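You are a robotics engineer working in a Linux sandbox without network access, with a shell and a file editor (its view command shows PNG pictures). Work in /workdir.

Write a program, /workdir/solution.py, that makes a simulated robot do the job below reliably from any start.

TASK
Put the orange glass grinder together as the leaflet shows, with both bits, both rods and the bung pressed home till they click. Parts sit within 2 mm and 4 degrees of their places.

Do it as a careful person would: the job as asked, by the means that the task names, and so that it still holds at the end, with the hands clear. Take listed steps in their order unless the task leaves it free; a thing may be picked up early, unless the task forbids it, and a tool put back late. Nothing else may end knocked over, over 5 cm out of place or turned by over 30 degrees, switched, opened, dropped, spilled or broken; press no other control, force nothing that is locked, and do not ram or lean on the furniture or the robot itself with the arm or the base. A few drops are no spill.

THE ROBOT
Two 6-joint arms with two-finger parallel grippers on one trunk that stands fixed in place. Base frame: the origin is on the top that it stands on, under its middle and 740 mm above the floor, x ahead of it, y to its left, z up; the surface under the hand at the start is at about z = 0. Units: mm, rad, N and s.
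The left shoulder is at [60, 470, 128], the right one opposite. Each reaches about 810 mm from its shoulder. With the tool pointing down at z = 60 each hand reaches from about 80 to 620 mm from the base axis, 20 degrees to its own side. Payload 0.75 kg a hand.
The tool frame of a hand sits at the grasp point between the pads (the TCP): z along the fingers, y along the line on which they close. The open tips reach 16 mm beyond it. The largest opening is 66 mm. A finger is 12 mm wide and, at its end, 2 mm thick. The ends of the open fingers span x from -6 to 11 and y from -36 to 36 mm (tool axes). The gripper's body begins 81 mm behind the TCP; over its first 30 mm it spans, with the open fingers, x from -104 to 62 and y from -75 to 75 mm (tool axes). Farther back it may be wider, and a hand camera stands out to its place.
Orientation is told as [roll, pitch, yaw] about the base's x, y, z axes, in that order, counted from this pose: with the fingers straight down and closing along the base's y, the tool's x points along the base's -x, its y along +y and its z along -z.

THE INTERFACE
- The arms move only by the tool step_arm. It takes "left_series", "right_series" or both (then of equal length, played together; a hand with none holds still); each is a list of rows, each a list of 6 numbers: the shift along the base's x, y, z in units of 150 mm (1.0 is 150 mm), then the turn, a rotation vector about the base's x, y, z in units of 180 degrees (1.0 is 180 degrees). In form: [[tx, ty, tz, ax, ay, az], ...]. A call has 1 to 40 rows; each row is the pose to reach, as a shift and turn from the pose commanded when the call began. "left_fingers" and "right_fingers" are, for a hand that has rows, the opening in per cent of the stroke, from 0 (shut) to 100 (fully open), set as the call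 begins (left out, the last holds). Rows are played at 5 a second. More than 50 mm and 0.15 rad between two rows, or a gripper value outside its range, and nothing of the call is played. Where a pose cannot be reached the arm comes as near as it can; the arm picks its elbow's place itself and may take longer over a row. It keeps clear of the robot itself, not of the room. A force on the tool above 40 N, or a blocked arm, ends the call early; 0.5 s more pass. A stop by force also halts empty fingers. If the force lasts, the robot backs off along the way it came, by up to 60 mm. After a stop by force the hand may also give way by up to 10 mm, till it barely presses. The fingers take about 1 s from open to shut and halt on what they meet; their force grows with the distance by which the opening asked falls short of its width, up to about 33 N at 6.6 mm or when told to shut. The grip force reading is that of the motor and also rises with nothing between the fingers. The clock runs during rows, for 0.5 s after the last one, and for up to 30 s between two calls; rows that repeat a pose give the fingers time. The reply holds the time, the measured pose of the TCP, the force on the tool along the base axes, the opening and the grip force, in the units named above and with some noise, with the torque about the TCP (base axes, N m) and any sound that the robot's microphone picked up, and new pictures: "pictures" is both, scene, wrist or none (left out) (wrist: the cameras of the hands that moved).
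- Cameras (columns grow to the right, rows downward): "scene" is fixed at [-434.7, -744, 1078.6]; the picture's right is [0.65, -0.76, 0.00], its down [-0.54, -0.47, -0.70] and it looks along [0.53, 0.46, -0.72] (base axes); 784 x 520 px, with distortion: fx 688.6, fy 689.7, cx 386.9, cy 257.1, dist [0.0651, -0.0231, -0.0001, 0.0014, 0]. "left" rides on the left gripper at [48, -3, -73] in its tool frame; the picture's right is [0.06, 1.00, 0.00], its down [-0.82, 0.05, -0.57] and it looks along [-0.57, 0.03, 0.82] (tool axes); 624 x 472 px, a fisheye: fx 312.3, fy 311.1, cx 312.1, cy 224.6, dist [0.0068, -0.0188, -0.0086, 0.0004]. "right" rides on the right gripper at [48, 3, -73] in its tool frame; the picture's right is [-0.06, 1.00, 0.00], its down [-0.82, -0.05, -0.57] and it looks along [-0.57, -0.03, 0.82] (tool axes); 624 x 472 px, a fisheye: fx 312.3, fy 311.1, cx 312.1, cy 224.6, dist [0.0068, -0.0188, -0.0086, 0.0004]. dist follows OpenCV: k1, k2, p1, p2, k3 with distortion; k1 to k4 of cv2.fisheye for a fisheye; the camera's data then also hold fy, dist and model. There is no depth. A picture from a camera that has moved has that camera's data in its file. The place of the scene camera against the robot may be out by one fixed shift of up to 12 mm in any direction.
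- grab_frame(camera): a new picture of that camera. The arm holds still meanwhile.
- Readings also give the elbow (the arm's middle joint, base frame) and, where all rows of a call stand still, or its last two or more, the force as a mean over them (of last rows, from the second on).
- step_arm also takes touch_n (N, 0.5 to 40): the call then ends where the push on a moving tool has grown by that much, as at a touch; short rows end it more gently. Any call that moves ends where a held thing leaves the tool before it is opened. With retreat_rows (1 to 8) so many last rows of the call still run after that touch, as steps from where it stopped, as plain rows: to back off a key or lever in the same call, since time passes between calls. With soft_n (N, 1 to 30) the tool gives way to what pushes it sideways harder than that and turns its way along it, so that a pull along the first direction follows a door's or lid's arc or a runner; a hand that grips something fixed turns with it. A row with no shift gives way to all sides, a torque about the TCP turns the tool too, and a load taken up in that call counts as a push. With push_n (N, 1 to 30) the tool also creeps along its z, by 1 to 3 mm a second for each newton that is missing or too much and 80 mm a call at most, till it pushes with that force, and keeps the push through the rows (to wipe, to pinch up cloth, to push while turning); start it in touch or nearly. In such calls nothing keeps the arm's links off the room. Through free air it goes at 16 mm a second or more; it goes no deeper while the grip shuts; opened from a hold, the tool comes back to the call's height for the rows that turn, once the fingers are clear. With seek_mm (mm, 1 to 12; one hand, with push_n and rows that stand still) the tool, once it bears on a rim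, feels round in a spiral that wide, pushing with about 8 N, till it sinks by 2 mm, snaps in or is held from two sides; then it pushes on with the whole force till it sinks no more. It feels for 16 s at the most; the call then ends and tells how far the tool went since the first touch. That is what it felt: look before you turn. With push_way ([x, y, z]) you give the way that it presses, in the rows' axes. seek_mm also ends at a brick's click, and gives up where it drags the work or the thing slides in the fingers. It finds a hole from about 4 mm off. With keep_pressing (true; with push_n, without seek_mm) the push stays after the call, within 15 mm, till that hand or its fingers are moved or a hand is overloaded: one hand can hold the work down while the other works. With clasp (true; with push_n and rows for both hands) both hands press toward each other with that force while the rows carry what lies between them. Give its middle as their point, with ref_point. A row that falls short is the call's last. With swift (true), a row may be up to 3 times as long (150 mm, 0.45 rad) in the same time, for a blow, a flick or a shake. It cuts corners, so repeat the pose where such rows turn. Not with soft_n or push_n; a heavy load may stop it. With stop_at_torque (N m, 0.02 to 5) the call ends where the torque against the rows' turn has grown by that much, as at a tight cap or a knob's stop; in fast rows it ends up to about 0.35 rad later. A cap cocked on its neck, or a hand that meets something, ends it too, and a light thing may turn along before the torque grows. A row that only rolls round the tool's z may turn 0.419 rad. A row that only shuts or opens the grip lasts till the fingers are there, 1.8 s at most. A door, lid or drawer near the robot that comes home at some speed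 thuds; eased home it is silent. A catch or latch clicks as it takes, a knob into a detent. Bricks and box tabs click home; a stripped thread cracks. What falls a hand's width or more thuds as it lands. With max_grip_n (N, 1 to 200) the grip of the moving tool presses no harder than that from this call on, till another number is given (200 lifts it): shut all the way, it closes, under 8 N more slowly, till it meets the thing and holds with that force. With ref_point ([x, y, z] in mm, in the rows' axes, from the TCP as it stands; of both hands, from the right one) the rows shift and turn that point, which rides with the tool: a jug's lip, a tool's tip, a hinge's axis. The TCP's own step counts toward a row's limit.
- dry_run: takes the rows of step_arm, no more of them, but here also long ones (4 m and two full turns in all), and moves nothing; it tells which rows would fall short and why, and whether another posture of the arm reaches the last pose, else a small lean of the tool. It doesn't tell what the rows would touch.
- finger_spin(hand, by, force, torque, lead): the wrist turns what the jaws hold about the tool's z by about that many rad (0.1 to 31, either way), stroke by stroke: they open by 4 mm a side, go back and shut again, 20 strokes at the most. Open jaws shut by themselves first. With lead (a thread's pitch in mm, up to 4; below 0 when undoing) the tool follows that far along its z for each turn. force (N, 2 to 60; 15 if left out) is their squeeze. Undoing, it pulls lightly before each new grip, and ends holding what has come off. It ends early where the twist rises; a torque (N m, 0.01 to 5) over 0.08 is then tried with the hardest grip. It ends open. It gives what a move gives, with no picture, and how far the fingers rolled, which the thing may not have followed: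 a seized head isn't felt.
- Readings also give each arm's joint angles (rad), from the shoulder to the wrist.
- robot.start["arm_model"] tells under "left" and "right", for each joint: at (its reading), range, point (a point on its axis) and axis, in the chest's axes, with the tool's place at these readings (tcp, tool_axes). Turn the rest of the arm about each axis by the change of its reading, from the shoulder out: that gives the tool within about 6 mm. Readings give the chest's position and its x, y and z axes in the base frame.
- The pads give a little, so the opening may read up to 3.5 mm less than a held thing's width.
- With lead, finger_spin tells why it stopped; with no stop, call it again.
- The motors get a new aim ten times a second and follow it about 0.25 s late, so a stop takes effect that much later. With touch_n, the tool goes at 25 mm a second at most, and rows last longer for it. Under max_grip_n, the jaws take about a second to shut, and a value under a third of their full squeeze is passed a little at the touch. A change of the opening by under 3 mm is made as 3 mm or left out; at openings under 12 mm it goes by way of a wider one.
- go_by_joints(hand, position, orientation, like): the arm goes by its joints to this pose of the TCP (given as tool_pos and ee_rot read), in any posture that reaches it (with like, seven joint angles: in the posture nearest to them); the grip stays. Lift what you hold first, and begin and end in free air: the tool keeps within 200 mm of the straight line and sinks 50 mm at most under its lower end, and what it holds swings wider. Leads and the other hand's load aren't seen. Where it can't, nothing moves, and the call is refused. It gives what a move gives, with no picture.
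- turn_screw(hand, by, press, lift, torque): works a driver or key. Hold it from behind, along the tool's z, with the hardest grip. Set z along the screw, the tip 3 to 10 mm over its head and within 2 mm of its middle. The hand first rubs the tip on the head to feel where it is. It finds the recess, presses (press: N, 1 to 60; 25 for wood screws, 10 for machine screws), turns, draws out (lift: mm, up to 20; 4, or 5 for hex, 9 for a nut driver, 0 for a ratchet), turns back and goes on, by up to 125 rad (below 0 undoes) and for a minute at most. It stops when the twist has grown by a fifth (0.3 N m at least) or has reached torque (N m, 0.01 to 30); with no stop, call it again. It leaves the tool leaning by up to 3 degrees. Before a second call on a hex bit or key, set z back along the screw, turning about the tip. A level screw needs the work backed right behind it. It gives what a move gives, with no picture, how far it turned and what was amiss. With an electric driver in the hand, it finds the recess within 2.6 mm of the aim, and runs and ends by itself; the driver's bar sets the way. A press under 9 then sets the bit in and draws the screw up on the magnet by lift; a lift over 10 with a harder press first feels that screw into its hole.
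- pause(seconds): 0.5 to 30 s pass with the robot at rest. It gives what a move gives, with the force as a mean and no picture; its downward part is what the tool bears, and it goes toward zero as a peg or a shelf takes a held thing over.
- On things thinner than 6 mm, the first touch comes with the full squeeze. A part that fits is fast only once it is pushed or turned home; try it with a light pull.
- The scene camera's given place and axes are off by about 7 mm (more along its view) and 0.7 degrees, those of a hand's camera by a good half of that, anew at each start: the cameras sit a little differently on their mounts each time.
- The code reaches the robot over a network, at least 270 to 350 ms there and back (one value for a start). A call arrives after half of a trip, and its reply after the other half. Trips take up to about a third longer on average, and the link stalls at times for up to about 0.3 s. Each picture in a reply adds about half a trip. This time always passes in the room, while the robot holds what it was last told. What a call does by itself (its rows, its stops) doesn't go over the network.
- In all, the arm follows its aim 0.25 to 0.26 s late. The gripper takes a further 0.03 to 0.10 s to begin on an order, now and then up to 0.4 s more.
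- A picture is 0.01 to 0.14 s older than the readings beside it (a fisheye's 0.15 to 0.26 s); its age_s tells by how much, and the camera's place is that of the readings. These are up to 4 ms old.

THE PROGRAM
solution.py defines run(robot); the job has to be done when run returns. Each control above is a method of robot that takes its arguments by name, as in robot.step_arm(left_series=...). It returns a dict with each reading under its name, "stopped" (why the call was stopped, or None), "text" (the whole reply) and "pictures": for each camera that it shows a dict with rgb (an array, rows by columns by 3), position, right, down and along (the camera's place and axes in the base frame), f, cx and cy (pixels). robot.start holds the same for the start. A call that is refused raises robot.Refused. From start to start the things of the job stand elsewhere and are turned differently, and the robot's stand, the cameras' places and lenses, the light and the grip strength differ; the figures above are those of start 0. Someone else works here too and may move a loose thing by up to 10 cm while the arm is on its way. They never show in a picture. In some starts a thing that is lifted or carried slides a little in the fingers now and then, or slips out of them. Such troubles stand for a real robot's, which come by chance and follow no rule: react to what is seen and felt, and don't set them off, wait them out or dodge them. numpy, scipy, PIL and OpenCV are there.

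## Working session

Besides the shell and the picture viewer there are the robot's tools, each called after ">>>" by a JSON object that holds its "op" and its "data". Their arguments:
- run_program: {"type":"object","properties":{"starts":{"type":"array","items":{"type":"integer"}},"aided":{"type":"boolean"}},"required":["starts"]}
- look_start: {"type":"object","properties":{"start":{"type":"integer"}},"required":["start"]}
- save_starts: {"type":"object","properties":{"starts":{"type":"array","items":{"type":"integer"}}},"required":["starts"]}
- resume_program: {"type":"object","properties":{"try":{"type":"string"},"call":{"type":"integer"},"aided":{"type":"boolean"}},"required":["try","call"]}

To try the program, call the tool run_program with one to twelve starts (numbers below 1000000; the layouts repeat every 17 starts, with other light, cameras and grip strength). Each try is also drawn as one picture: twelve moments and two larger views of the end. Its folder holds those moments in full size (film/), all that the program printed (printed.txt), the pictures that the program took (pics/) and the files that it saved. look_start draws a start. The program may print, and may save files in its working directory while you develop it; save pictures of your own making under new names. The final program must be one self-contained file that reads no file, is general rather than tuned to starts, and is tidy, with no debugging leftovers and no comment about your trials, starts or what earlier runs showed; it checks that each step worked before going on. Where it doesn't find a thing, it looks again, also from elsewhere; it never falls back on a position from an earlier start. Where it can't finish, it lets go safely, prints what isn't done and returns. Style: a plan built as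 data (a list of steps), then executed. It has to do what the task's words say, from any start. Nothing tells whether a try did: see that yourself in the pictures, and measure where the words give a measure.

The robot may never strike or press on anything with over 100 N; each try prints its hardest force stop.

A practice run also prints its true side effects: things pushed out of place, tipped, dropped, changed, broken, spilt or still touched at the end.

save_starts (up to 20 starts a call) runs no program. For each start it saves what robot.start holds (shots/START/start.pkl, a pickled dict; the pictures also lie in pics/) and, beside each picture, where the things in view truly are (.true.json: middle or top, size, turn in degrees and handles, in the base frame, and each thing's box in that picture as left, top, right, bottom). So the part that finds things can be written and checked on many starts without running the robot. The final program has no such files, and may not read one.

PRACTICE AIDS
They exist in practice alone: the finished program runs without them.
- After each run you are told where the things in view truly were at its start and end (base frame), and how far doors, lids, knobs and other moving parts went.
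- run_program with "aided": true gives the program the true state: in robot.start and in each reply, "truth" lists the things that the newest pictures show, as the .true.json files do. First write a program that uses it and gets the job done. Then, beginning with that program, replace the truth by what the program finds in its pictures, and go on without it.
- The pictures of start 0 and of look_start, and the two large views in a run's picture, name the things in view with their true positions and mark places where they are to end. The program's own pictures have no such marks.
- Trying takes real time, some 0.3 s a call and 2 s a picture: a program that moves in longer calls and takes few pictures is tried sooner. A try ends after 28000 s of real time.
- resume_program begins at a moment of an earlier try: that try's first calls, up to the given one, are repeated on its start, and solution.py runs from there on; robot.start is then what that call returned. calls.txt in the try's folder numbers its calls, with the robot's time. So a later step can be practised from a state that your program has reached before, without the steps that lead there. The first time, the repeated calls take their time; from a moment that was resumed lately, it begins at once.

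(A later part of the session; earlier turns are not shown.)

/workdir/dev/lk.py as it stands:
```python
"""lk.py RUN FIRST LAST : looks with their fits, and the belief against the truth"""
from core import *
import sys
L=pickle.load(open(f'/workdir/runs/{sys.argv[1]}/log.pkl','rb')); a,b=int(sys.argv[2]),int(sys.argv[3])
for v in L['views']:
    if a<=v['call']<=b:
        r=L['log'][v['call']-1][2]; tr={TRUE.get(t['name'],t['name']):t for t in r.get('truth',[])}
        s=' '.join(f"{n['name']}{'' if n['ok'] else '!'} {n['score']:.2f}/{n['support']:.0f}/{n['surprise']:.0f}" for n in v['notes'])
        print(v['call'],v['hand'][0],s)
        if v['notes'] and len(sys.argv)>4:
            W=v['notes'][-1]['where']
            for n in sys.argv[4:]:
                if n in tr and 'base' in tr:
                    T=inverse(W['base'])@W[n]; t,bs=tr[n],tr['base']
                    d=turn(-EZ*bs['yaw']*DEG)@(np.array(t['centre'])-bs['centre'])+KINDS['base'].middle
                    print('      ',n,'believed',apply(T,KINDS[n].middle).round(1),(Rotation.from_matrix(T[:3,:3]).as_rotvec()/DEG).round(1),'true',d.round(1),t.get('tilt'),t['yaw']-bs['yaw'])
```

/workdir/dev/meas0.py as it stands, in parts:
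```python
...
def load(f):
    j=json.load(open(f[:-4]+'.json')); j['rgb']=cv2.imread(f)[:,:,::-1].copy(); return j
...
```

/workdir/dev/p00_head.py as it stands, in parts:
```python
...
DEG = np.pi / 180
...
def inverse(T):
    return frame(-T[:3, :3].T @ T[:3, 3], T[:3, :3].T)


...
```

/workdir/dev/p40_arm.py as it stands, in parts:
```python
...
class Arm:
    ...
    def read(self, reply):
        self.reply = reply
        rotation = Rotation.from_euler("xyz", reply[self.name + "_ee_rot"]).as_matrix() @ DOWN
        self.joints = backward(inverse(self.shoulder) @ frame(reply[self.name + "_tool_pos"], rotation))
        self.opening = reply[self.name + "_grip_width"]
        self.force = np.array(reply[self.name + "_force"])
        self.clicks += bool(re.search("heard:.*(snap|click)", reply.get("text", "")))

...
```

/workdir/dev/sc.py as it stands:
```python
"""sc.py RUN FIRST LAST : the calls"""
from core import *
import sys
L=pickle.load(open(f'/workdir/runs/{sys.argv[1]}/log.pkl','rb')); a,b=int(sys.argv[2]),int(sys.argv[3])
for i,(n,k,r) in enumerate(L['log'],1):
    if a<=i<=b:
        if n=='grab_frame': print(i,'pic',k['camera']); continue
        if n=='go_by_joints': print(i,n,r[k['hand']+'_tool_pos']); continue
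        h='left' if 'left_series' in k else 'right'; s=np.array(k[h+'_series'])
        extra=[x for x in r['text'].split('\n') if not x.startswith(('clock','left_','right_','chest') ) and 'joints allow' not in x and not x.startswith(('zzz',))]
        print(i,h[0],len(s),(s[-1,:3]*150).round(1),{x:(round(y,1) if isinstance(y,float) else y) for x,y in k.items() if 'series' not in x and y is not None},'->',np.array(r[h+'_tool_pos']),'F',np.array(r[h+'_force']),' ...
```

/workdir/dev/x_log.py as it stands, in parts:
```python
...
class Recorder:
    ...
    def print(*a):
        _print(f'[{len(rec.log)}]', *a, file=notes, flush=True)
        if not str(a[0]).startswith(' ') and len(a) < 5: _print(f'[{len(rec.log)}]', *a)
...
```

```bash
cd /workdir/dev; diff old21/p80_job.py p80_job.py | head -220; sed -n 1,14p ../runs/021_start10/notes.txt | cut -c1-150
```

```text
6,7c6,8
< # heights `rims`. By its own weight or a light push it comes to within `short` of the seat; if it clicks, it is then pressed home.
< Step = collections.namedtuple("Step", "part onto seat rise rims short clicks")
---
> # heights `rims`, and is then worked in in its own `way`. From within `short` of the seat, a loose part settles
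> # by itself, and a push fit is pressed till it clicks.
> Step = collections.namedtuple("Step", "part onto seat rise rims short way")
9,17c10,18
<     Step("pan", "base", (0, -15, TOP), 86, (52.5, 21.5, 6), 3.4, False),
<     Step("grid", "pan", (0, 0, LEDGE), 68, (33.5, 6.3), 3.4, False),
<     Step("bung", "grid", (36, -40, PLATE - 7), 45, (7,), 4, True),
<     Step("sponge", "grid", (0, 37.5, 3.6 - LEDGE), 58, (22,), 3, False),
<     Step("large bit", "base", (*SHAFT, TOP + 22), 66, (30.5,), 13, True),
<     Step("small bit", "base", (*SHAFT, TOP + 44.3), 56, (8.2,), 5, True),
<     Step("first rod", "base", (SOCKET_X, SOCKET_Y, TOP - 14), 70, (14,), 6, True),
<     Step("second rod", "base", (-SOCKET_X, SOCKET_Y, TOP - 14), 70, (14,), 6, True),
<     Step("shield", "base", (0, SOCKET_Y, TOP + 10), 86, (51,), 5, False),
---
>     Step("pan", "base", (0, -15, TOP), 86, (52.5, 21.5, 6), 3.4, "stir"),
>     Step("grid", "pan", (0, 0, LEDGE), 68, (33.5, 6.3), 3.4, "stir"),
>     Step("bung", "grid", (36, -40, PLATE - 7), 45, (7,), 4, "press"),
>     Step("sponge", "grid", (0, 37.5, 3.6 - LEDGE), 58, (22,), 11, "peck"),
>     Step("large bit", "base", (*SHAFT, TOP + 22), 66, (30.5,), 13, "press"),
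>     Step("small bit", "base", (*SHAFT, TOP + 44.3), 56, (8.2,), 5, "press"),
>     Step("first rod", "base", (SOCKET_X, SOCKET_Y, TOP - 14), 70, (14,), 7, "press"),
>     Step("second rod", "base", (-SOCKET_X, SOCKET_Y, TOP - 14), 70, (14,), 7, "press"),
>     Step("shield", "base", (0, SOCKET_Y, TOP + 10), 86, (51,), 11, "stir"),
33a35,40
> def search_for(rig, names):
>     """Looks for those of the things that haven't been seen yet, and tells which are still missing."""
>     unseen = {"stand" if name in ON_STAND else name for name in names} - set(rig.belief.things())
>     return rig.survey(unseen) if unseen else []
> 
> 
79a87,88
>     for missing in search_for(rig, (name, step.onto)):
>         raise Trouble(f"can't find the {missing}")
83c92
<             hand = carry.hand or rig.nearer_hand(name)
---
>             hand = carry.hand or rig.nearer_hand(b.where(name)[:3, 3])
111a121,126
> def circles(radii, twist=0.0):
>     """Shifts that go round in eighths of a turn at these radii, with a twist to and fro."""
>     angles = np.arange(len(radii)) * np.pi / 4
>     return radii[:, None] * np.c_[np.cos(angles), np.sin(angles), twist * np.sin(1.5 * angles)]
> 
> 
142c157,160
<         rig.close_in(hand, step.part, self.goal, step.rise, step.rims[0] + 11, self.look)
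---
>         self.come_close(step.rise)
> 
>     def come_close(self, height):
>         self.rig.close_in(self.hand, self.step.part, self.goal, height, self.step.rims[0] + 11, self.look)
153c171
<             if not lower(self.goal(rim - 3), np.inf):
---
>             if not lower(self.goal(rim - 4), np.inf):
155c173,175
<         lower(self.goal(-8))
---
>         self.look()
>         if self.rig.miss(self.step.part, self.goal())[1] < self.step.rims[-1] - 1:
>             lower(self.goal(-8))
165c185
<         if not self.clicked() and (sideways > 5 or turned > 8 or height < -5):
---
>         if not self.clicked() and (sideways > 5 or turned > 10 or height < -5):
169c189
<     def stir_in(self):
---
>     def stir(self):
171,173c191,202
<         angles, swell = np.arange(26) * np.pi / 4, np.r_[np.linspace(0.3, 1, 20), np.linspace(0.8, 0, 6)]
<         spiral = swell[:, None] * np.c_[np.cos(angles), np.sin(angles), 0.004 * np.sin(1.5 * angles)]
<         for size in (4, 6, 9):
---
>         spiral, lowest, stuck = circles(np.r_[np.linspace(0.3, 1, 20), np.linspace(0.8, 0, 6)], 0.004), np.inf, 0
>         while (height := self.height()) > self.step.short:
>             lowest, stuck = min(lowest, height), stuck + 1 if height > lowest - 4 else 0
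>             if stuck > 2:
>                 return False
>             print("   stir", stuck)  #D
>             self.rig.play(self.hand, self.rig.steps(self.hand, self.step.part, (4, 6, 9)[stuck] * spiral), push_n=3, push_way=DOWNWARD)
>         return True
> 
>     def peck(self):
>         """A soft part clings where it has caught, so it is lifted off and let down anew."""
>         for _ in range(3):
176,177c205,208
<             print("   stir", size)  #D
<             self.rig.play(self.hand, self.rig.steps(self.hand, self.step.part, size * spiral), push_n=3, push_way=DOWNWARD)
---
>             print("   peck")  #D
>             self.rig.lift(self.hand, 28)
>             self.come_close(self.step.rims[0] + 28)
>             self.let_down()
180,181c211,212
<     def press_home(self):
<         """Feels for the way in and presses ever harder, till the part clicks."""
---
>     def press(self):
>         """Feels for the way in where the part has caught, and pushes it home till it clicks."""
183c214
<         for force, size in ((15, 3), (22, 4), (29, 5)):
---
>         for size in (3, 4, 5):
185,186c216,217
<                 stopped = self.rig.hold(self.hand, 3, push_n=force, push_way=DOWNWARD, seek_mm=size)  #D
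<                 print("   seek", force, (stopped or "")[30:70])  #D
---
>                 print("   seek", size)  #D
>                 self.rig.hold(self.hand, 3, push_n=10, push_way=DOWNWARD, seek_mm=size)
189,190c220
<                 print("   press", force)  #D
<                 self.rig.hold(self.hand, 14, push_n=force, push_way=DOWNWARD, soft_n=3)
---
>                 self.bear_down()
193a224,238
>     def bear_down(self):
>         """Pushes straight down ever harder, rocking the part a little and keeping the grip right over the seat."""
>         rig, b, hand, part = self.rig, self.rig.belief, self.hand, self.step.part
>         rocking, lowest = circles(np.r_[np.full(8, 1.3), 0, 0]), rig.miss(part, self.goal())[1] + 1
>         for _ in range(7):
>             grip, height = EZ * (b.where(hand, part) @ PAD)[2, 3], rig.miss(part, self.goal())[1]
>             error = np.clip(apply(self.goal(), grip) - apply(b.where(part), grip), -2, 2) * (1, 1, 0)
>             stopped = rig.play(hand, rig.steps(hand, part, rocking + 0.8 * error, np.clip(lowest - height, 0, 8), push=4))
>             print("   push", 4 * _ + 4, np.round(error[:2], 1), round(height, 1), "->", np.round(off_seat(rig, self.step), 1), rig.arms[hand].force)  #D
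>             if stopped or self.clicked():
>                 return
>             lowest = min(lowest, height)
>             b.loosen(hand, b.BEND / 4)
>             self.look()
> 
198c243
<     for limit in (1.5, 2.0, 2.4):
---
>     for limit in (1.5, 2.0, 2.6):
201c246
<             q = rig.viewpoint(hand, name, 130 + 0.7 * KINDS[name].size.max(), used[-1], used)
---
>             q = rig.viewpoint(hand, name, 140, used[-1], used)
217,218c262
<     went_in = fitting.press_home() if step.clicks else fitting.stir_in()
<     if not went_in:
---
>     if not getattr(fitting, step.way)():
221c265
<     if not step.clicks and not sits(rig, step, carry.hand):
---
>     if not fitting.clicked() and not sits(rig, step, carry.hand):
284,286c328,329
< def find_things(rig):
<     """Finds all that is on the table, and takes a close look at the motor base. Tells what is missing."""
<     missing = set(KINDS) - set(ON_STAND)
---
> def look_round(rig):
>     """Finds what is on the table, and takes a close look at the motor base."""
289c332,334
<             missing = rig.survey(missing) if missing else []
---
>             missing = search_for(rig, KINDS)
>             if "base" not in missing:
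>                 rig.locate(rig.nearer_hand(rig.belief.where("base")[:3, 3]), "base")
291,292c336
<                 rig.locate(rig.nearer_hand("base"), "base")
<                 break
---
>                 return
295d338
<     return missing
299,303c342,344
<     rig = Rig(robot)
<     missing, todo = find_things(rig), list(PLAN)
<     if missing:
<         print("not found:", ", ".join(missing))
<     while todo and {todo[0].part, todo[0].onto} <= set(rig.belief.things()) and do_step(rig, todo[0]):
---
>     rig, todo = Rig(robot), list(PLAN)
>     look_round(rig)
>     while todo and do_step(rig, todo[0]):
[25] pan left -0.07 tilt -7 at [ 0. 66. 14.] False
[31]    close left [31.63  0.64 -0.75  0.15]
[46]    grasp [ 0.75 -1.92  0.51]
[57]    close pan [11.58  0.91 -4.63  0.33]
[70]    rim 52.5 [0.56 1.22 0.5 ]
[86]    rim 21.5 [0.16 0.76 0.23]
[94]    rim 6 [0.44 3.34 0.38]
[100]    felt [0.8 1.3 0.3] [ 2.7 -7.4 11.8] seen [0.8 1.3 0.3] 
[103]    after True [0.89 0.73 0.15]
[106] grid right -0.02 tilt 0 at [-61.   0.  14.] False
[112]    close right [24.4   1.64  0.19  0.12]
[120]    grasp [0.53 0.35 0.16]
[131]    close grid [13.17  1.01  0.24  0.24]
[141]    rim 33.5 [1.05 0.05 0.66]
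```

```bash
cd /workdir/runs; for r in 019_* 020_* 021_* 024_*; do echo "== $r"; awk '/ pan (left|right)/{p=1} / grid (left|right)/{p=0} p' $r/notes.txt | grep -E "rim 6|felt|after|pan:" | cut -c1-110 | head -5; done
```

```text
== 019_start15
[78]    rim 6 [0.29 2.26 0.54]
[87]    felt [ 0.6 -0.3  0.2] [-1.   2.2 21.7] seen [0.5 0.2 0.3] 
[90]    after True [0.42 0.3  0.53]
== 019_start2
[77]    rim 6 [0.39 1.58 1.76]
[86]    felt [ 1.5 -1.2  2.7] [ 2.  -8.  10.7] seen [ 1.  -0.3  0.5] 
[89]    after True [ 0.7  -0.17  0.6 ]
== 019_start6
[37] pan: stopped in row 17 (left hand): the held thing left the tool; the commanded pose is now the measured 
[108]    rim 6 [0.17 1.43 0.23]
[117]    felt [0.8 0.7 0.5] [ 2.9 -0.6 21.8] seen [0.5 0.5 0.4] 
[120]    after True [ 1.06 -0.05  0.87]
== 020_start0
[71]    felt [ 2.2 25.7  1.6] [  2.7 -11.2   2.2] seen [ 2.  25.1  1.6] 
[74]    felt [1.9 4.4 2.9] [-0.9  4.8  1.1] seen [0.3 2.8 0.8] 
[77]    after True [0.89 1.11 0.41]
== 020_start1
[23] pan: lost sight of it on the way down
[91]    rim 6 [0.26 2.64 0.58]
[98]    felt [0.8 0.8 0.8] [ 0.4 -1.8  9.7] seen [0.5 0.5 0.1] 
[101]    after True [0.67 0.98 0.27]
== 020_start3
[80]    rim 6 [0.38 1.3  0.53]
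[87]    felt [0.9 1.5 0.5] [ 2.4 -3.1 16.8] seen [0.8 1.1 0.4] 
[90]    after True [0.81 0.36 0.17]
== 020_start4
[93]    rim 6 [0.39 2.63 1.61]
[102]    felt [1.3 3.2 2. ] [ 0.4 -4.7 12.5] seen [0.7 0.7 0.4] 
[105]    after True [0.78 0.69 0.35]
== 020_start5
[109]    rim 6 [0.46 0.97 1.81]
[115]    felt [1.1 6.3 2.5] [  3.6 -11.8   9.7] seen [0.9 7.4 2.5] 
[118]    felt [1.7 5.7 3.6] [-3.7  8.6 -0.2] seen [0.9 1.2 0.5] 
[121]    after True [0.96 0.79 0.36]
== 020_start7
[106]    rim 6 [0.36 2.89 2.22]
[117]    felt [1.3 2.9 3.1] [ 7.2 -7.4 10.9] seen [0.7 0.3 0.5] 
[120]    after True [0.67 0.6  0.43]
== 020_start8
[147]    rim 6 [0.45 1.03 0.5 ]
[154]    felt [0.5 0.6 0.1] [ 5.6 -5.2 12.2] seen [0.3 0.9 0.3] 
[157]    after True [0.39 0.61 0.13]
== 021_start10
[94]    rim 6 [0.44 3.34 0.38]
[100]    felt [0.8 1.3 0.3] [ 2.7 -7.4 11.8] seen [0.8 1.3 0.3] 
[103]    after True [0.89 0.73 0.15]
== 021_start11
[74]    rim 6 [0.33 2.73 0.32]
[80]    felt [0.3 1.3 0.3] [ 0.9 -0.9 13.7] seen [0.3 0.8 0.2] 
[83]    after True [0.33 0.48 0.16]
== 021_start12
[22] pan: lost sight of it on the way down
[87]    rim 6 [0.22 1.36 0.5 ]
[95]    felt [0.8 1.  0.9] [-0.7  0.1 10.4] seen [0.7 1.3 0.5] 
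[98]    after True [0.74 1.42 0.38]
== 021_start13
[179]    rim 6 [0.24 0.42 0.75]
[185]    felt [1.3 2.  0.6] [ 2.5 -5.4 14.5] seen [1.  0.5 0.5] 
[188]    after True [0.95 1.01 0.47]
== 021_start14
[78]    rim 6 [0.43 1.31 0.32]
[85]    felt [0.7 0.1 0.2] [ 1.6 -3.8 13.8] seen [0.9 0.6 0.1] 
[88]    after True [0.81 0.61 0.23]
== 021_start16
[196]    rim 6 [ 0.71 -0.62  2.71]
[203]    felt [1.4 7.2 3.2] [-0.9 -3.6 12.1] seen [1.  8.4 2.5] 
[206]    felt [1.4 7.3 3.4] [-1.3  9.6 -1.4] seen [0.9 1.5 0.6] 
[209]    after True [0.7  0.73 0.11]
== 021_start9
[92]    rim 6 [1.31 1.1  2.13]
[100]    felt [0.3 4.3 2.2] [ 2.4 -6.2 11.6] seen [0.9 2.6 0.4] 
[103]    after True [1.01 0.95 0.22]
== 024_start10
[98]    rim 6 [0.31 0.46 2.67]
[103]    felt [1.2 8.7 3. ] [ 4.4 -8.8 12.6] seen [0.5 6.2 2.3] 
[106]    felt [0.4 8.4 3. ] [-5.3 10.1 -2.2] seen [0.4 6.8 2.5] 
[109]    felt [1.3 9.1 3.4] [-2.9  6.2 -1.9] seen [1.  8.  3.1] 
[112]    felt [ 1.6 10.   3.8] [-0.2  1.4  5.1] seen [1.1 9.1 3.8] 
== 024_start13
[107]    rim 6 [ 0.07 -0.72  0.67]
[114]    felt [0.5 0.2 0.6] [ 2.3 -6.4 14.6] seen [0.7 0.4 0.5] 
[117]    after True [0.8  1.01 0.6 ]
== 024_start14
[76]    rim 6 [0.22 2.37 0.13]
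[85]    felt [0.7 0.7 0.3] [ 0.6 -0.7 15.7] seen [0.6 0.8 0.3] 
[88]    after True [0.56 0.76 0.38]
== 024_start16
[118]    rim 6 [0.31 1.85 2.43]
[127]    felt [1.5 3.5 2.7] [ 1.6 -7.9 15.2] seen [0.4 1.1 0.3] 
[130]    after True [0.3  0.76 0.18]
== 024_start4
[94]    rim 6 [1.13 3.24 1.84]
[102]    felt [1.3 6.6 2.2] [ 2.1 -7.4 13.7] seen [1.2 9.3 2.9] 
[105]    felt [1.4 9.3 3.8] [-0.1 -1.4  8.4] seen [0.5 3.5 1.7] 
[108]    felt [0.7 5.4 2.3] [-2.9  9.4 -1.2] seen [0.5 4.3 2. ] 
[111]    felt [0.5 6.1 2.4] [-4.3 13.2 -2.7] seen [0.5 5.7 2.2] 
== 024_start9
[86]    rim 6 [0.77 0.95 1.85]
[95]    felt [1.3 5.4 2.7] [ 1.8 -8.5 11.1] seen [0.7 3.  0.9] 
[98]    after True [0.77 0.84 0.21]
```

```bash
cd /workdir/dev; export OMP_NUM_THREADS=1; cat > an_pan.py <<'E'
from core import *
import glob,sys
for d in sorted(glob.glob('/workdir/runs/02[014]_*')+glob.glob('/workdir/runs/019_*')):
    L=pickle.load(open(d+'/log.pkl','rb'))
    notes=open(d+'/notes.txt').read().split('\n')
    aft=[int(x[1:x.index(']')]) for x in notes if 'after True' in x]
    grip=[x for x in notes if ' pan left' in x or ' pan right' in x][-1]
    out=[]
    for name,par,c in (('pan','base',aft[0]),('grid','pan',aft[1] if len(aft)>1 else 0)):
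        for v in L['views']:
            if v['call']==c and v['notes']:
                W=v['notes'][-1]['where']; T=inverse(W[par])@W[name]
                out.append(f"{name} {T[:3,3].round(1)} {(Rotation.from_matrix(T[:3,:3]).as_rotvec()/DEG).round(1)}")
    print(d[14:],grip[grip.index('at'):grip.index('at')+18],*out)
E
python an_pan.py; python lk.py 024_start10 150 177 pan | grep pan\ b| cut -c1-170;  python lk.py 024_start10 216 245 pan | grep pan\ b| cut -c1-170; python lk.py 024_start10 440 470 pan | grep pan\ b| cut -c1-170
```

```text
019_start15 at [  0. -66.  14. pan [ -0.3 -15.3  72.3] [0.5 0.  0.3] grid [ 0.6 -0.3 19. ] [-0.  -0.7 -0.1]
019_start2 at [ 0. 66. 14.] F pan [  0.7 -15.   71.8] [0.5 0.3 0.1] grid [-0.7  0.7 19.2] [-0.4  0.1  0.2]
019_start6 at [  0. -66.  14. pan [ -0.8 -14.3  71.9] [-0.2  0.5  0.7] grid [ 1.   0.5 21.4] [4.9 4.9 0.8]
020_start0 at [  0. -66.  14. pan [  0.7 -14.4  72.6] [0.2 0.2 0.3] grid [ 0.6 -0.3 19.9] [0.1 0.6 0.2]
020_start1 at [  0. -66.  14. pan [  0.3 -14.4  72.5] [0.2 0.2 0.1] grid [-0.9 -1.  19.5] [-0.1  0.  -0. ]
020_start3 at [  0. -66.  14. pan [ -0.6 -14.5  72.3] [0.  0.  0.2] grid [-0.8 -0.4 19.7] [-0.1 -0.2  0. ]
020_start4 at [  0. -66.  14. pan [  0.5 -14.4  72.3] [0.1 0.2 0.3] grid [-0.5  0.4 19.8] [ 0.  -0.  -0.1]
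020_start5 at [ 0. 66. 14.] F pan [  0.6 -15.7  72.4] [-0.1 -0.3 -0.2] grid [-0.  -0.2 19.4] [0.1 0.3 0.4]
020_start7 at [ 0. 66. 14.] F pan [  0.6 -15.3  72.3] [ 0.2  0.1 -0.4] grid [-0.   0.3 19.5] [-0.1  0.2  0.2]
020_start8 at [ 0. 66. 14.] F pan [  0.3 -15.3  72.4] [ 0.  -0.1 -0. ] grid [-0.5  0.3 19.7] [0.3 0.1 0.1]
021_start10 at [ 0. 66. 14.] F pan [  0.6 -15.7  72.5] [ 0.1 -0.1 -0. ] grid [-0.6  0.9 19.6] [ 0.  -0.2  0.1]
021_start11 at [  0. -66.  14. pan [ -0.3 -14.8  72.2] [0.1 0.1 0.1] grid [ 0.9  0.4 19.8] [0.  0.4 0.2]
021_start12 at [ 0. 66. 14.] F pan [ -0.4 -15.6  72.9] [0.2 0.3 0.2] grid [-0.4  0.5 19.6] [-0.   0.2  0.4]
021_start13 at [ 0. 66. 14.] F pan [  0.6 -14.3  72.4] [-0.1  0.3 -0.3] grid [-1.2 -0.5 19.6] [-0.1  0.1  0.1]
021_start14 at [  0. -66.  14. pan [  0.5 -14.3  72.3] [0.2 0.1 0.1] grid [-0.2  0.7 19.7] [ 0.   0.3 -0.1]
021_start16 at [  0. -66.  14. pan [  0.4 -14.4  72.6] [ 0.1  0.  -0. ] grid [-0.8  0.8 19.4] [0.1 0.3 0.1]
021_start9 at [  0. -66.  14. pan [ -0.8 -14.4  72.6] [ 0.2  0.1 -0. ] grid [-0.9 -0.6 20.1] [0.1 0.4 0.3]
024_start10 at [ 0. 66. 14.] F pan [  0.5 -15.7  72.6] [-0.1  0.1  0. ] grid [-0.4  0.4 19.5] [ 0.1 -0.1  0.1]
024_start13 at [ 0. 66. 14.] F pan [  0.2 -14.2  72.3] [ 0.   0.6 -0.2] grid [-0.8  0.6 19.7] [-0.1 -0.2 -0.1]
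024_start14 at [  0. -66.  14. pan [  0.  -14.4  72.3] [0.2 0.1 0.3] grid [-1.1  0.2 19.9] [0.3 0.7 0.1]
024_start16 at [  0. -66.  14. pan [  0.1 -14.7  72.6] [ 0.1 -0.  -0.1] grid [-0.4  0.3 20. ] [ 0.1 -0.3  0.1]
024_start4 at [  0. -66.  14. pan [  0.6 -14.5  72.4] [0.2 0.2 0.5] grid [-0.3  0.4 19.9] [ 0.1 -0.1 -0.1]
024_start9 at [  0. -66.  14. pan [ -0.8 -14.9  72.7] [-0.   0.1  0.1] grid [-0.5 -0.3 19.9] [0.2 0.4 0.4]
       pan believed [ -0.4 -15.4  94.9] [-0.  -0.2 -0.2] true [ -0.8 -15.2  95.8] 0 0.0
       pan believed [  0.1 -15.5  89.1] [-1.6 -0.4 -0.1] true [ -0.8 -15.2  90.8] 2 0.0
       pan believed [  0.3 -15.6  88. ] [-2.2 -0.3 -0.2] true [  0.1 -14.9  89.8] 2 0.0
       pan believed [  0.4 -15.3  87.1] [-1.3 -0.3 -0.7] true [  0.1 -14.9  88.8] 1 -1.0
       pan believed [  0.4 -15.2  87.4] [-1.6 -0.6 -0.6] true [  0.1 -14.9  88.8] 2 -1.0
       pan believed [ -0.1 -15.5  88.2] [-2.4 -0.5 -0.6] true [  0.7 -15.8  89.8] 2 0.0
       pan believed [ -0.4 -14.7  93.4] [-0.2  0.1  0.2] true [  0.3 -14.9  95.8] 1 1.0
       pan believed [  0.4 -15.4  88.1] [-2.2 -0.1  0. ] true [  0.7 -15.8  89.8] 2 1.0
       pan believed [  0.4 -15.6  88.2] [-2.4 -0.2 -0.1] true [  0.7 -15.8  89.8] 2 1.0
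       pan believed [  0.6 -15.6  88.4] [-2.6 -0.5 -0.4] true [  0.7 -15.8  89.8] 2 0.0
       pan believed [  0.3 -15.6  88.3] [-2.5 -0.4 -0.9] true [  0.7 -15.8  89.8] 2 0.0
       pan believed [  0.2 -15.6  88.6] [-2.7 -0.4 -1.4] true [  0.7 -15.8  89.8] 2 -1.0
       pan believed [  0.1 -15.1 111.1] [ 0.2  0.  -0.1] true [  0.3 -14.9 112.8] 0 1.0
       pan believed [ -0.4 -14.9  96.3] [ 0.1 -0.  -0.1] true [  0.3 -14.9  97.8] 0 1.0
       pan believed [  0.5 -15.4  87. ] [-0.1 -0.2 -0. ] true [  0.7 -15.8  88.8] 0 1.0
       pan believed [  0.6 -15.4  85.4] [-0.3  0.1 -0. ] true [  0.7 -15.8  86.8] 0 1.0
       pan believed [  0.5 -15.7  85.2] [-0.1  0.1  0. ] true [  0.7 -15.8  86.8] 0 1.0
```

```bash
cd /workdir/dev; export OMP_NUM_THREADS=1; awk '/first rod (left|right)/{p=1} p' ../runs/024_start10/notes.txt | cut -c1-140 | head -48; python lk.py 024_start10 800 850 "first rod" | grep 'rod b'| cut -c1-150 | head -14
```

```text
[782] first rod left -0.29 tilt -15 at [ 0.  0. 33.] False
[788]    close left [26.73  1.31  0.88  0.44]
[799]    grasp [ 0.56 -1.34  0.45]
[809]    close first rod [25.31  0.7   0.2   0.21]
[818]    rim 14 [ 0.23 -1.19  0.35]
[827]    felt [0.8 2.2 0.4] [ 2.2 -3.2 13.6] seen [0.3 2.9 1.2] 
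[828]    push 4 [-0.6  0.4] 2.7 -> [0.3 2.8 1.1] [ 4.5 -8.6  9.7]
[830]    push 8 [-0.6  0.4] 2.6 -> [0.6 2.7 1.5] [ 0.6 -1.1  8.6]
[832]    push 12 [-0.5  0.2] 2.2 -> [1.1 2.3 1.7] [ 6.1 -8.2 15.9]
[834]    push 16 [-0.  -0.3] 1.3 -> [1.3 0.4 1.2] [-3.3  5.5 12. ]
[836]    push 20 [ 0.1 -0.3] 0.9 -> [0.6 0.1 0.7] [ 4.3 -7.9 25.6]
[838]    push 24 [ 0.  -0.3] 0.6 -> [0.5 0.5 0.3] [ 1.   0.1 25.3]
[840]    push 28 [ 0.  -0.3] 0.7 -> [0.3 0.8 0.1] [-3.  5. 27.]
[843]    felt [0.2 0.9 0.3] [-3.  5. 27.] seen [0.1 1.1 0.5] 
[844]    push 4 [ 0.1 -0.4] 1.0 -> [0.1 1.1 0.5] [ 3.5 -7.1  7. ]
[846]    push 8 [ 0.2 -0.4] 1.0 -> [0.  1.1 0.8] [ 2.7 -6.6  9.2]
[848]    push 12 [ 0.2 -0.5] 1.0 -> [0.1 1.2 0.9] [-5.4  5.9  7.7]
[850]    push 16 [ 0.2 -0.5] 1.1 -> [0.1 1.3 0.9] [ 3.5 -6.9 19. ]
[852]    push 20 [ 0.3 -0.6] 1.1 -> [0.2 1.2 0.9] [-2.6  2.  19. ]
[854]    push 24 [ 0.2 -0.5] 1.1 -> [0.1 1.3 0.9] [-0.9  0.9 26.2]
[856]    push 28 [ 0.2 -0.5] 1.1 -> [0.2 1.1 0.8] [-1.5  2.9 27.6]
[859]    felt [0.1 1.3 0.9] [-1.5  2.9 27.6] seen [0.1 1.3 0.9] 
[860]    push 4 [ 0.2 -0.5] 1.1 -> [0.2 1.3 0.9] [ 2.4 -5.4  7.5]
[862]    push 8 [ 0.2 -0.5] 1.1 -> [0.1 1.3 1. ] [ 2.9 -5.   9.9]
[864]    push 12 [ 0.2 -0.6] 1.1 -> [0.2 1.3 0.9] [-0.4  0.2 12.1]
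[866]    push 16 [ 0.2 -0.5] 1.1 -> [0.1 1.3 1. ] [ 0.8 -3.  20.4]
[868]    push 20 [ 0.2 -0.6] 1.0 -> [0.1 1.2 0.9] [-2.   2.  20.6]
[870]    push 24 [ 0.2 -0.6] 1.1 -> [0.2 1.2 1. ] [ 1.8 -4.4 31. ]
[872]    push 28 [ 0.2 -0.5] 1.0 -> [0.1 1.2 0.9] [-5.4  7.7 29.9]
[875]    felt [0.2 1.1 0.9] [-5.4  7.7 29.9] seen [0.2 1.1 0.9] 
[875] first rod: it didn't go in
[879] first rod: stopped in row 9 (left hand): the held thing left the tool; the commanded pose is now the measured one
[893] first rod left 1.58 tilt -15 at [ 0.  0. 48.] False
[899]    close left [24.91  0.59  0.92  0.08]
[908]    grasp [ 0.3  -0.41  0.09]
[918]    close first rod [37.72 10.67 27.45  0.95]
[921] first rod: stopped in row 3 (left hand): the force on the tool passed its limit at 40 N (the readings are from after the stop); the co
[929] first rod: stopped in row 7 (left hand): the force on the tool passed its limit at 40 N (the readings are from after the stop); the co
[937] first rod: stopped in row 5 (left hand): the force on the tool passed its limit at 43 N (the readings are from after the stop); the co
[945]    close first rod [18.76  0.72  0.81  0.24]
[956] first rod right -0.28 tilt -15 at [ 0.  0. 33.] False
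[962]    close right [25.26  1.54 -0.26  0.04]
[975]    grasp [ 0.35 -1.56  0.38]
[984] first rod: stopped in row 6 (right hand): the force on the tool passed its limit at 40 N (the readings are from after the stop); the c
[993] first rod: stopped in row 4 (right hand): the force on the tool passed its limit at 41 N (the readings are from after the stop); the c
[1002] first rod: stopped in row 7 (right hand): the force on the tool passed its limit at 40 N (the readings are from after the stop); the 
[1010]    close first rod [20.74  0.29  1.6   0.57]
[1024] not done: first rod, second rod, shield
```

```bash
cd /workdir/dev; export OMP_NUM_THREADS=1; python - <<'E'
from core import *
L=pickle.load(open('/workdir/runs/024_start10/log.pkl','rb'))
last=None
for i,(n,k,r) in enumerate(L['log'],1):
    if i>770 and r.get('truth'):
        s=[(t['name'],t['centre'],t.get('tilt')) for t in r['truth'] if 'rod' in t['name'] or 'base' in t['name']]
        if s!=last: print(i,s)
        last=s
print(L['log'][840][2]['truth'])
E
python sc.py 024_start10 872 882 | cut -c1-330
```

```text
771 [('grinder motor base', [260.0, -42.0, 63.0], 0), ('shield rod', [372.0, 232.0, 42.0], 0), ('shield rod', [364.0, 182.0, 42.0], 0)]
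800 [('grinder motor base', [260.0, -42.0, 63.0], 0), ('shield rod', [372.0, 232.0, 42.0], 0), ('shield rod', [364.0, 183.0, 42.0], 0)]
801 [('grinder motor base', [260.0, -42.0, 63.0], 0), ('shield rod', [371.0, 233.0, 42.0], 0), ('shield rod', [362.0, 186.0, 110.0], 1)]
803 [('grinder motor base', [260.0, -42.0, 63.0], 0), ('shield rod', [371.0, 233.0, 42.0], 0), ('shield rod', [342.0, 12.0, 159.0], 1)]
804 [('grinder motor base', [260.0, -42.0, 63.0], 0), ('shield rod', [371.0, 233.0, 42.0], 0), ('shield rod', [342.0, 12.0, 160.0], 1)]
806 [('grinder motor base', [260.0, -42.0, 63.0], 0), ('shield rod', [371.0, 233.0, 42.0], 0), ('shield rod', [346.0, 9.0, 145.0], 0)]
807 [('grinder motor base', [260.0, -42.0, 63.0], 0), ('shield rod', [371.0, 233.0, 42.0], 0), ('shield rod', [346.0, 9.0, 144.0], 0)]
808 [('grinder motor base', [260.0, -42.0, 63.0], 0), ('shield rod', [371.0, 233.0, 42.0], 0), ('shield rod', [345.0, 9.0, 120.0], 0)]
809 [('grinder motor base', [260.0, -42.0, 63.0], 0), ('shield rod', [371.0, 233.0, 42.0], 0), ('shield rod', [345.0, 9.0, 119.0], 0)]
810 [('grinder motor base', [260.0, -42.0, 63.0], 0), ('shield rod', [371.0, 233.0, 42.0], 0), ('shield rod', [344.0, 9.0, 117.0], 0)]
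811 [('grinder motor base', [260.0, -42.0, 63.0], 0), ('shield rod', [371.0, 233.0, 42.0], 0), ('shield rod', [344.0, 9.0, 115.0], 0)]
812 [('grinder motor base', [260.0, -42.0, 63.0], 0), ('shield rod', [371.0, 233.0, 42.0], 0), ('shield rod', [344.0, 9.0, 113.0], 0)]
814 [('grinder motor base', [260.0, -42.0, 63.0], 0), ('shield rod', [371.0, 233.0, 42.0], 0), ('shield rod', [344.0, 9.0, 111.0], 0)]
815 [('grinder motor base', [260.0, -42.0, 63.0], 0), ('shield rod', [371.0, 233.0, 42.0], 0), ('shield rod', [344.0, 10.0, 107.0], 1)]
817 [('grinder motor base', [260.0, -42.0, 63.0], 0), ('shield rod', [371.0, 233.0, 42.0], 0), ('shield rod', [344.0, 9.0, 107.0], 1)]
819 [('grinder motor base', [260.0, -42.0, 63.0], 0), ('shield rod', [371.0, 233.0, 42.0], 0), ('shield rod', [344.0, 8.0, 107.0], 2)]
820 [('grinder motor base', [260.0, -42.0, 63.0], 0), ('shield rod', [371.0, 233.0, 42.0], 0), ('shield rod', [345.0, 8.0, 106.0], 3)]
821 [('grinder motor base', [260.0, -42.0, 63.0], 0), ('shield rod', [371.0, 233.0, 42.0], 0), ('shield rod', [344.0, 8.0, 104.0], 3)]
823 [('grinder motor base', [260.0, -42.0, 63.0], 0), ('shield rod', [371.0, 233.0, 42.0], 0), ('shield rod', [344.0, 8.0, 100.0], 3)]
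824 [('grinder motor base', [260.0, -42.0, 63.0], 0), ('shield rod', [371.0, 233.0, 42.0], 0), ('shield rod', [344.0, 8.0, 97.0], 3)]
825 [('grinder motor base', [260.0, -42.0, 63.0], 0), ('shield rod', [371.0, 233.0, 42.0], 0), ('shield rod', [345.0, 8.0, 97.0], 3)]
830 [('grinder motor base', [260.0, -42.0, 63.0], 0), ('shield rod', [371.0, 233.0, 42.0], 0), ('shield rod', [344.0, 9.0, 97.0], 3)]
831 [('grinder motor base', [260.0, -42.0, 63.0], 0), ('shield rod', [371.0, 233.0, 42.0], 0), ('shield rod', [345.0, 9.0, 97.0], 3)]
832 [('grinder motor base', [260.0, -42.0, 63.0], 0), ('shield rod', [371.0, 233.0, 42.0], 0), ('shield rod', [344.0, 9.0, 97.0], 2)]
833 [('grinder motor base', [260.0, -42.0, 63.0], 0), ('shield rod', [371.0, 233.0, 42.0], 0), ('shield rod', [344.0, 10.0, 96.0], 0)]
877 [('grinder motor base', [256.0, -41.0, 68.0], 3), ('shield rod', [371.0, 233.0, 42.0], 0), ('shield rod', [336.0, 13.0, 106.0], 3)]
878 [('grinder motor base', [256.0, -40.0, 67.0], 2), ('shield rod', [371.0, 233.0, 42.0], 0), ('shield rod', [336.0, 15.0, 103.0], 2)]
879 [('grinder motor base', [256.0, -35.0, 63.0], 0), ('shield rod', [371.0, 233.0, 42.0], 0), ('shield rod', [335.0, 23.0, 96.0], 0)]
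910 [('grinder motor base', [256.0, -35.0, 63.0], 0), ('shield rod', [368.0, 235.0, 110.0], 0), ('shield rod', [335.0, 23.0, 96.0], 0)]
912 [('grinder motor base', [256.0, -35.0, 63.0], 0), ('shield rod', [343.0, 28.0, 161.0], 1), ('shield rod', [335.0, 23.0, 96.0], 0)]
915 [('grinder motor base', [256.0, -35.0, 63.0], 0), ('shield rod', [343.0, 26.0, 157.0], 2), ('shield rod', [335.0, 23.0, 96.0], 0)]
917 [('grinder motor base', [256.0, -35.0, 63.0], 0), ('shield rod', [347.0, 24.0, 156.0], 3), ('shield rod', [335.0, 23.0, 96.0], 0)]
919 [('grinder motor base', [256.0, -35.0, 63.0], 0), ('shield rod', [346.0, 22.0, 156.0], 3), ('shield rod', [335.0, 23.0, 96.0], 0)]
921 [('grinder motor base', [256.0, -35.0, 63.0], 0), ('shield rod', [346.0, 21.0, 156.0], 2), ('shield rod', [335.0, 23.0, 96.0], 0)]
922 [('grinder motor base', [256.0, -35.0, 63.0], 0), ('shield rod', [346.0, 21.0, 157.0], 2), ('shield rod', [335.0, 23.0, 96.0], 0)]
923 [('grinder motor base', [256.0, -35.0, 63.0], 0), ('shield rod', [345.0, 21.0, 157.0], 2), ('shield rod', [335.0, 23.0, 96.0], 0)]
924 [('grinder motor base', [256.0, -35.0, 63.0], 0), ('shield rod', [343.0, 26.0, 161.0], 2), ('shield rod', [335.0, 23.0, 96.0], 0)]
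927 [('grinder motor base', [256.0, -35.0, 63.0], 0), ('shield rod', [343.0, 26.0, 157.0], 2), ('shield rod', [335.0, 23.0, 96.0], 0)]
929 [('grinder motor base', [256.0, -35.0, 63.0], 0), ('shield rod', [344.0, 25.0, 157.0], 2), ('shield rod', [335.0, 23.0, 96.0], 0)]
930 [('grinder motor base', [256.0, -35.0, 63.0], 0), ('shield rod', [344.0, 25.0, 157.0], 3), ('shield rod', [335.0, 23.0, 96.0], 0)]
931 [('grinder motor base', [256.0, -35.0, 63.0], 0), ('shield rod', [344.0, 26.0, 157.0], 3), ('shield rod', [335.0, 23.0, 96.0], 0)]
932 [('grinder motor base', [256.0, -35.0, 63.0], 0), ('shield rod', [336.0, 22.0, 171.0], 1), ('shield rod', [335.0, 23.0, 96.0], 0)]
934 [('grinder motor base', [256.0, -35.0, 63.0], 0), ('shield rod', [336.0, 21.0, 171.0], 1), ('shield rod', [335.0, 23.0, 96.0], 0)]
935 [('grinder motor base', [256.0, -35.0, 63.0], 0), ('shield rod', [337.0, 19.0, 171.0], 1), ('shield rod', [335.0, 23.0, 96.0], 0)]
937 [('grinder motor base', [256.0, -35.0, 63.0], 0), ('shield rod', [337.0, 18.0, 171.0], 2), ('shield rod', [335.0, 23.0, 96.0], 0)]
940 [('grinder motor base', [256.0, -35.0, 63.0], 0), ('shield rod', [117.0, 81.0, 86.0], 2), ('shield rod', [335.0, 23.0, 96.0], 0)]
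942 [('grinder motor base', [256.0, -35.0, 63.0], 0), ('shield rod', [118.0, 81.0, 69.0], 1), ('shield rod', [335.0, 23.0, 96.0], 0)]
944 [('grinder motor base', [256.0, -35.0, 63.0], 0), ('shield rod', [117.0, 81.0, 51.0], 1), ('shield rod', [335.0, 23.0, 96.0], 0)]
946 [('grinder motor base', [256.0, -35.0, 63.0], 0), ('shield rod', [116.0, 81.0, 45.0], 1), ('shield rod', [335.0, 23.0, 96.0], 0)]
947 [('grinder motor base', [256.0, -35.0, 63.0], 0), ('shield rod', [116.0, 81.0, 40.0], 1), ('shield rod', [335.0, 23.0, 96.0], 0)]
948 [('grinder motor base', [256.0, -35.0, 63.0], 0), ('shield rod', [116.0, 81.0, 38.0], 1), ('shield rod', [335.0, 23.0, 96.0], 0)]
949 [('grinder motor base', [256.0, -35.0, 63.0], 0), ('shield rod', [117.0, 80.0, 37.0], 1), ('shield rod', [335.0, 23.0, 96.0], 0)]
951 [('grinder motor base', [256.0, -35.0, 63.0], 0), ('shield rod', [120.0, 85.0, 38.0], 9), ('shield rod', [335.0, 23.0, 96.0], 0)]
952 [('grinder motor base', [256.0, -35.0, 63.0], 0), ('shield rod', [117.0, 81.0, 38.0], 0), ('shield rod', [335.0, 23.0, 96.0], 0)]
976 [('grinder motor base', [256.0, -35.0, 63.0], 0), ('shield rod', [117.0, 81.0, 37.0], 0), ('shield rod', [335.0, 23.0, 96.0], 0)]
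977 [('grinder motor base', [256.0, -35.0, 63.0], 0), ('shield rod', [115.0, 79.0, 107.0], 1), ('shield rod', [335.0, 23.0, 96.0], 0)]
979 [('grinder motor base', [256.0, -35.0, 63.0], 0), ('shield rod', [337.0, 26.0, 171.0], 0), ('shield rod', [335.0, 23.0, 96.0], 0)]
982 [('grinder motor base', [256.0, -35.0, 63.0], 0), ('shield rod', [336.0, 23.0, 171.0], 3), ('shield rod', [335.0, 23.0, 96.0], 0)]
984 [('grinder motor base', [256.0, -35.0, 63.0], 0), ('shield rod', [339.0, 28.0, 171.0], 5), ('shield rod', [335.0, 23.0, 96.0], 0)]
987 [('grinder motor base', [256.0, -35.0, 63.0], 0), ('shield rod', [335.0, 23.0, 171.0], 9), ('shield rod', [335.0, 23.0, 96.0], 0)]
989 [('grinder motor base', [256.0, -35.0, 63.0], 0), ('shield rod', [336.0, 21.0, 171.0], 1), ('shield rod', [335.0, 23.0, 96.0], 0)]
991 [('grinder motor base', [256.0, -35.0, 63.0], 0), ('shield rod', [336.0, 24.0, 171.0], 3), ('shield rod', [335.0, 23.0, 96.0], 0)]
993 [('grinder motor base', [256.0, -35.0, 63.0], 0), ('shield rod', [336.0, 28.0, 171.0], 6), ('shield rod', [335.0, 23.0, 96.0], 0)]
994 [('grinder motor base', [256.0, -35.0, 63.0], 0), ('shield rod', [336.0, 27.0, 171.0], 6), ('shield rod', [335.0, 23.0, 96.0], 0)]
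996 [('grinder motor base', [256.0, -35.0, 63.0], 0), ('shield rod', [335.0, 25.0, 171.0], 5), ('shield rod', [335.0, 23.0, 96.0], 0)]
998 [('grinder motor base', [256.0, -35.0, 63.0], 0), ('shield rod', [336.0, 23.0, 171.0], 0), ('shield rod', [335.0, 23.0, 96.0], 0)]
1000 [('grinder motor base', [256.0, -35.0, 63.0], 0), ('shield rod', [337.0, 26.0, 170.0], 3), ('shield rod', [335.0, 23.0, 96.0], 0)]
1002 [('grinder motor base', [256.0, -35.0, 63.0], 0), ('shield rod', [337.0, 39.0, 168.0], 24), ('shield rod', [335.0, 23.0, 96.0], 0)]
1003 [('grinder motor base', [256.0, -35.0, 63.0], 0), ('shield rod', [336.0, 39.0, 168.0], 24), ('shield rod', [335.0, 23.0, 96.0], 0)]
1005 [('grinder motor base', [256.0, -35.0, 63.0], 0), ('shield rod', [198.0, 165.0, 83.0], 26), ('shield rod', [335.0, 23.0, 96.0], 0)]
1006 [('grinder motor base', [256.0, -35.0, 63.0], 0), ('shield rod', [198.0, 166.0, 83.0], 26), ('shield rod', [335.0, 23.0, 96.0], 0)]
1007 [('grinder motor base', [256.0, -35.0, 63.0], 0), ('shield rod', [193.0, 165.0, 70.0], 2), ('shield rod', [335.0, 23.0, 96.0], 0)]
1009 [('grinder motor base', [256.0, -35.0, 63.0], 0), ('shield rod', [196.0, 163.0, 51.0], 1), ('shield rod', [335.0, 23.0, 96.0], 0)]
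1010 [('grinder motor base', [256.0, -35.0, 63.0], 0), ('shield rod', [197.0, 163.0, 51.0], 1), ('shield rod', [335.0, 23.0, 96.0], 0)]
1011 [('grinder motor base', [256.0, -35.0, 63.0], 0), ('shield rod', [197.0, 163.0, 46.0], 1), ('shield rod', [335.0, 23.0, 96.0], 0)]
1012 [('grinder motor base', [256.0, -35.0, 63.0], 0), ('shield rod', [197.0, 162.0, 41.0], 1), ('shield rod', [335.0, 23.0, 96.0], 0)]
1013 [('grinder motor base', [256.0, -35.0, 63.0], 0), ('shield rod', [197.0, 162.0, 38.0], 2), ('shield rod', [335.0, 23.0, 96.0], 0)]
1014 [('grinder motor base', [256.0, -35.0, 63.0], 0), ('shield rod', [197.0, 163.0, 38.0], 2), ('shield rod', [335.0, 23.0, 96.0], 0)]
1018 [('grinder motor base', [256.0, -35.0, 63.0], 0), ('shield rod', [198.0, 164.0, 38.0], 0), ('shield rod', [335.0, 23.0, 96.0], 0)]
[{'name': 'grinder motor base', 'centre': [260.0, -42.0, 63.0], 'size': [170.0, 190.0, 126.0], 'yaw': -21.0, 'tilt': 0, 'foot_top_z': [0.0, 126.0]}, {'name': 'grinder water pan', 'centre': [255.0, -56.0, 85.0], 'size': [136.0, 136.0, 26.0], 'yaw': -21.0, 'tilt': 0, 'foot_top_z': [72.0, 98.0]}, {'name': 'grinder work grid', 'centre': [255.0, -55.0, 103.0], 'size': [129.0, 129.0, 23.0], 'yaw': -21.0, 'tilt': 0, 'foot_top_z': [91.0, 114.0]}, {'name': 'wick sponge', 'centre': [268.0, -19.0, 99.0], 'size': [26.0, 13.0, 46.0], 'yaw': 159.0, 'tilt': 0, 'foot_top_z': [76.0, 122.0]}, {'name': 'splash shield', 'centre': [393.0, 351.0, 69.0], 'size': [138.0, 18.0, 102.0], 'yaw': -101.0, 'tilt': 0, 'foot_top_z': [18.0, 120.0]}, {'name': 'large grinding bit', 'centre': [262.0, -38.0, 105.0], 'size': [19.0, 19.0, 22.0], 'yaw': -131.0, 'tilt': 0, 'foot_top_z': [94.0, 116.0]}, {'name': 'small grinding bit', 'centre': [262.0, -36.0, 132.0], 'size': [14.0, 14.0, 29.0], 'yaw': 111.0, 'tilt':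 7, 'foot_top_z': [116.0, 147.0]}, {'name': 'filler bung', 'centre': [274.0, -105.0, 101.0], 'size': [22.0, 22.0, 19.0], 'yaw': -143.0, 'tilt': 0, 'foot_top_z': [91.0, 110.0]}, {'name': 'shield rod', 'centre': [371.0, 233.0, 42.0], 'size': [16.0, 16.0, 75.0], 'yaw': -101.0, 'tilt': 0, 'foot_top_z': [4.0, 79.0]}, {'name': 'shield rod', 'centre': [344.0, 10.0, 96.0], 'size': [16.0, 16.0, 75.0], 'yaw': -127.0, 'tilt': 0, 'foot_top_z': [58.0, 133.0]}, {'name': 'draining stand', 'centre': [378.0, 273.0, 16.0], 'size': [340.0, 60.0, 32.0], 'yaw': -101.0, 'tilt': 0, 'foot_top_z': [0.0, 32.0]}, {'name': 'grinder leaflet', 'centre': [608.0, -200.0, 133.0], 'size': [420.0, 193.0, 265.0], 'yaw': -83.0, 'tilt': 0, 'foot_top_z': [0.0, 265.0]}]
872 l 10 [-0.9  1.6 -7.2] {} -> [344.7  10.9  99.4] F [-5.4  7.7 29.9] w 8.8 33.3 
873 pic left
874 go_by_joints [344.7, 10.8, 99.5]
875 pic left
876 l 3 [0. 0. 0.] {} -> [344.7  10.8  99.5] F [-0.9  2.1 -4.5] w 8.8 32.6 
877 l 7 [-1.2  1.  42.6] {} -> [337.4  13.5 111.5] F [ -7.5   8.5 -22. ] w 8.8 32.5 
878 l 7 [-2.2  4.2 24.8] {} -> [336.9  15.6 129.6] F [ -5.2   3.5 -23.6] w 8.6 32.9 
879 l 15 [ 5.6 -7.3 13.6] {} -> [335.1  24.2 213. ] F [ 1.1 -1.7  1.5] w 0.0 23.8 stopped in row 9 (left hand): the held thing left the tool; the commanded pose is now the measured one
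880 l 3 [0. 0. 0.] {} -> [335.1  24.2 213. ] F [ 1.4 -1.8  1.5] w 0.0 24.1 
881 go_by_joints [334.5, 25.0, 212.5]
882 l 13 [ 38.3  59.  -99.3] {'left_fingers': 100.0} -> [371.1  84.1 126.5] F [ 1.3 -2.   5.5] w 66.0 0.0 
```

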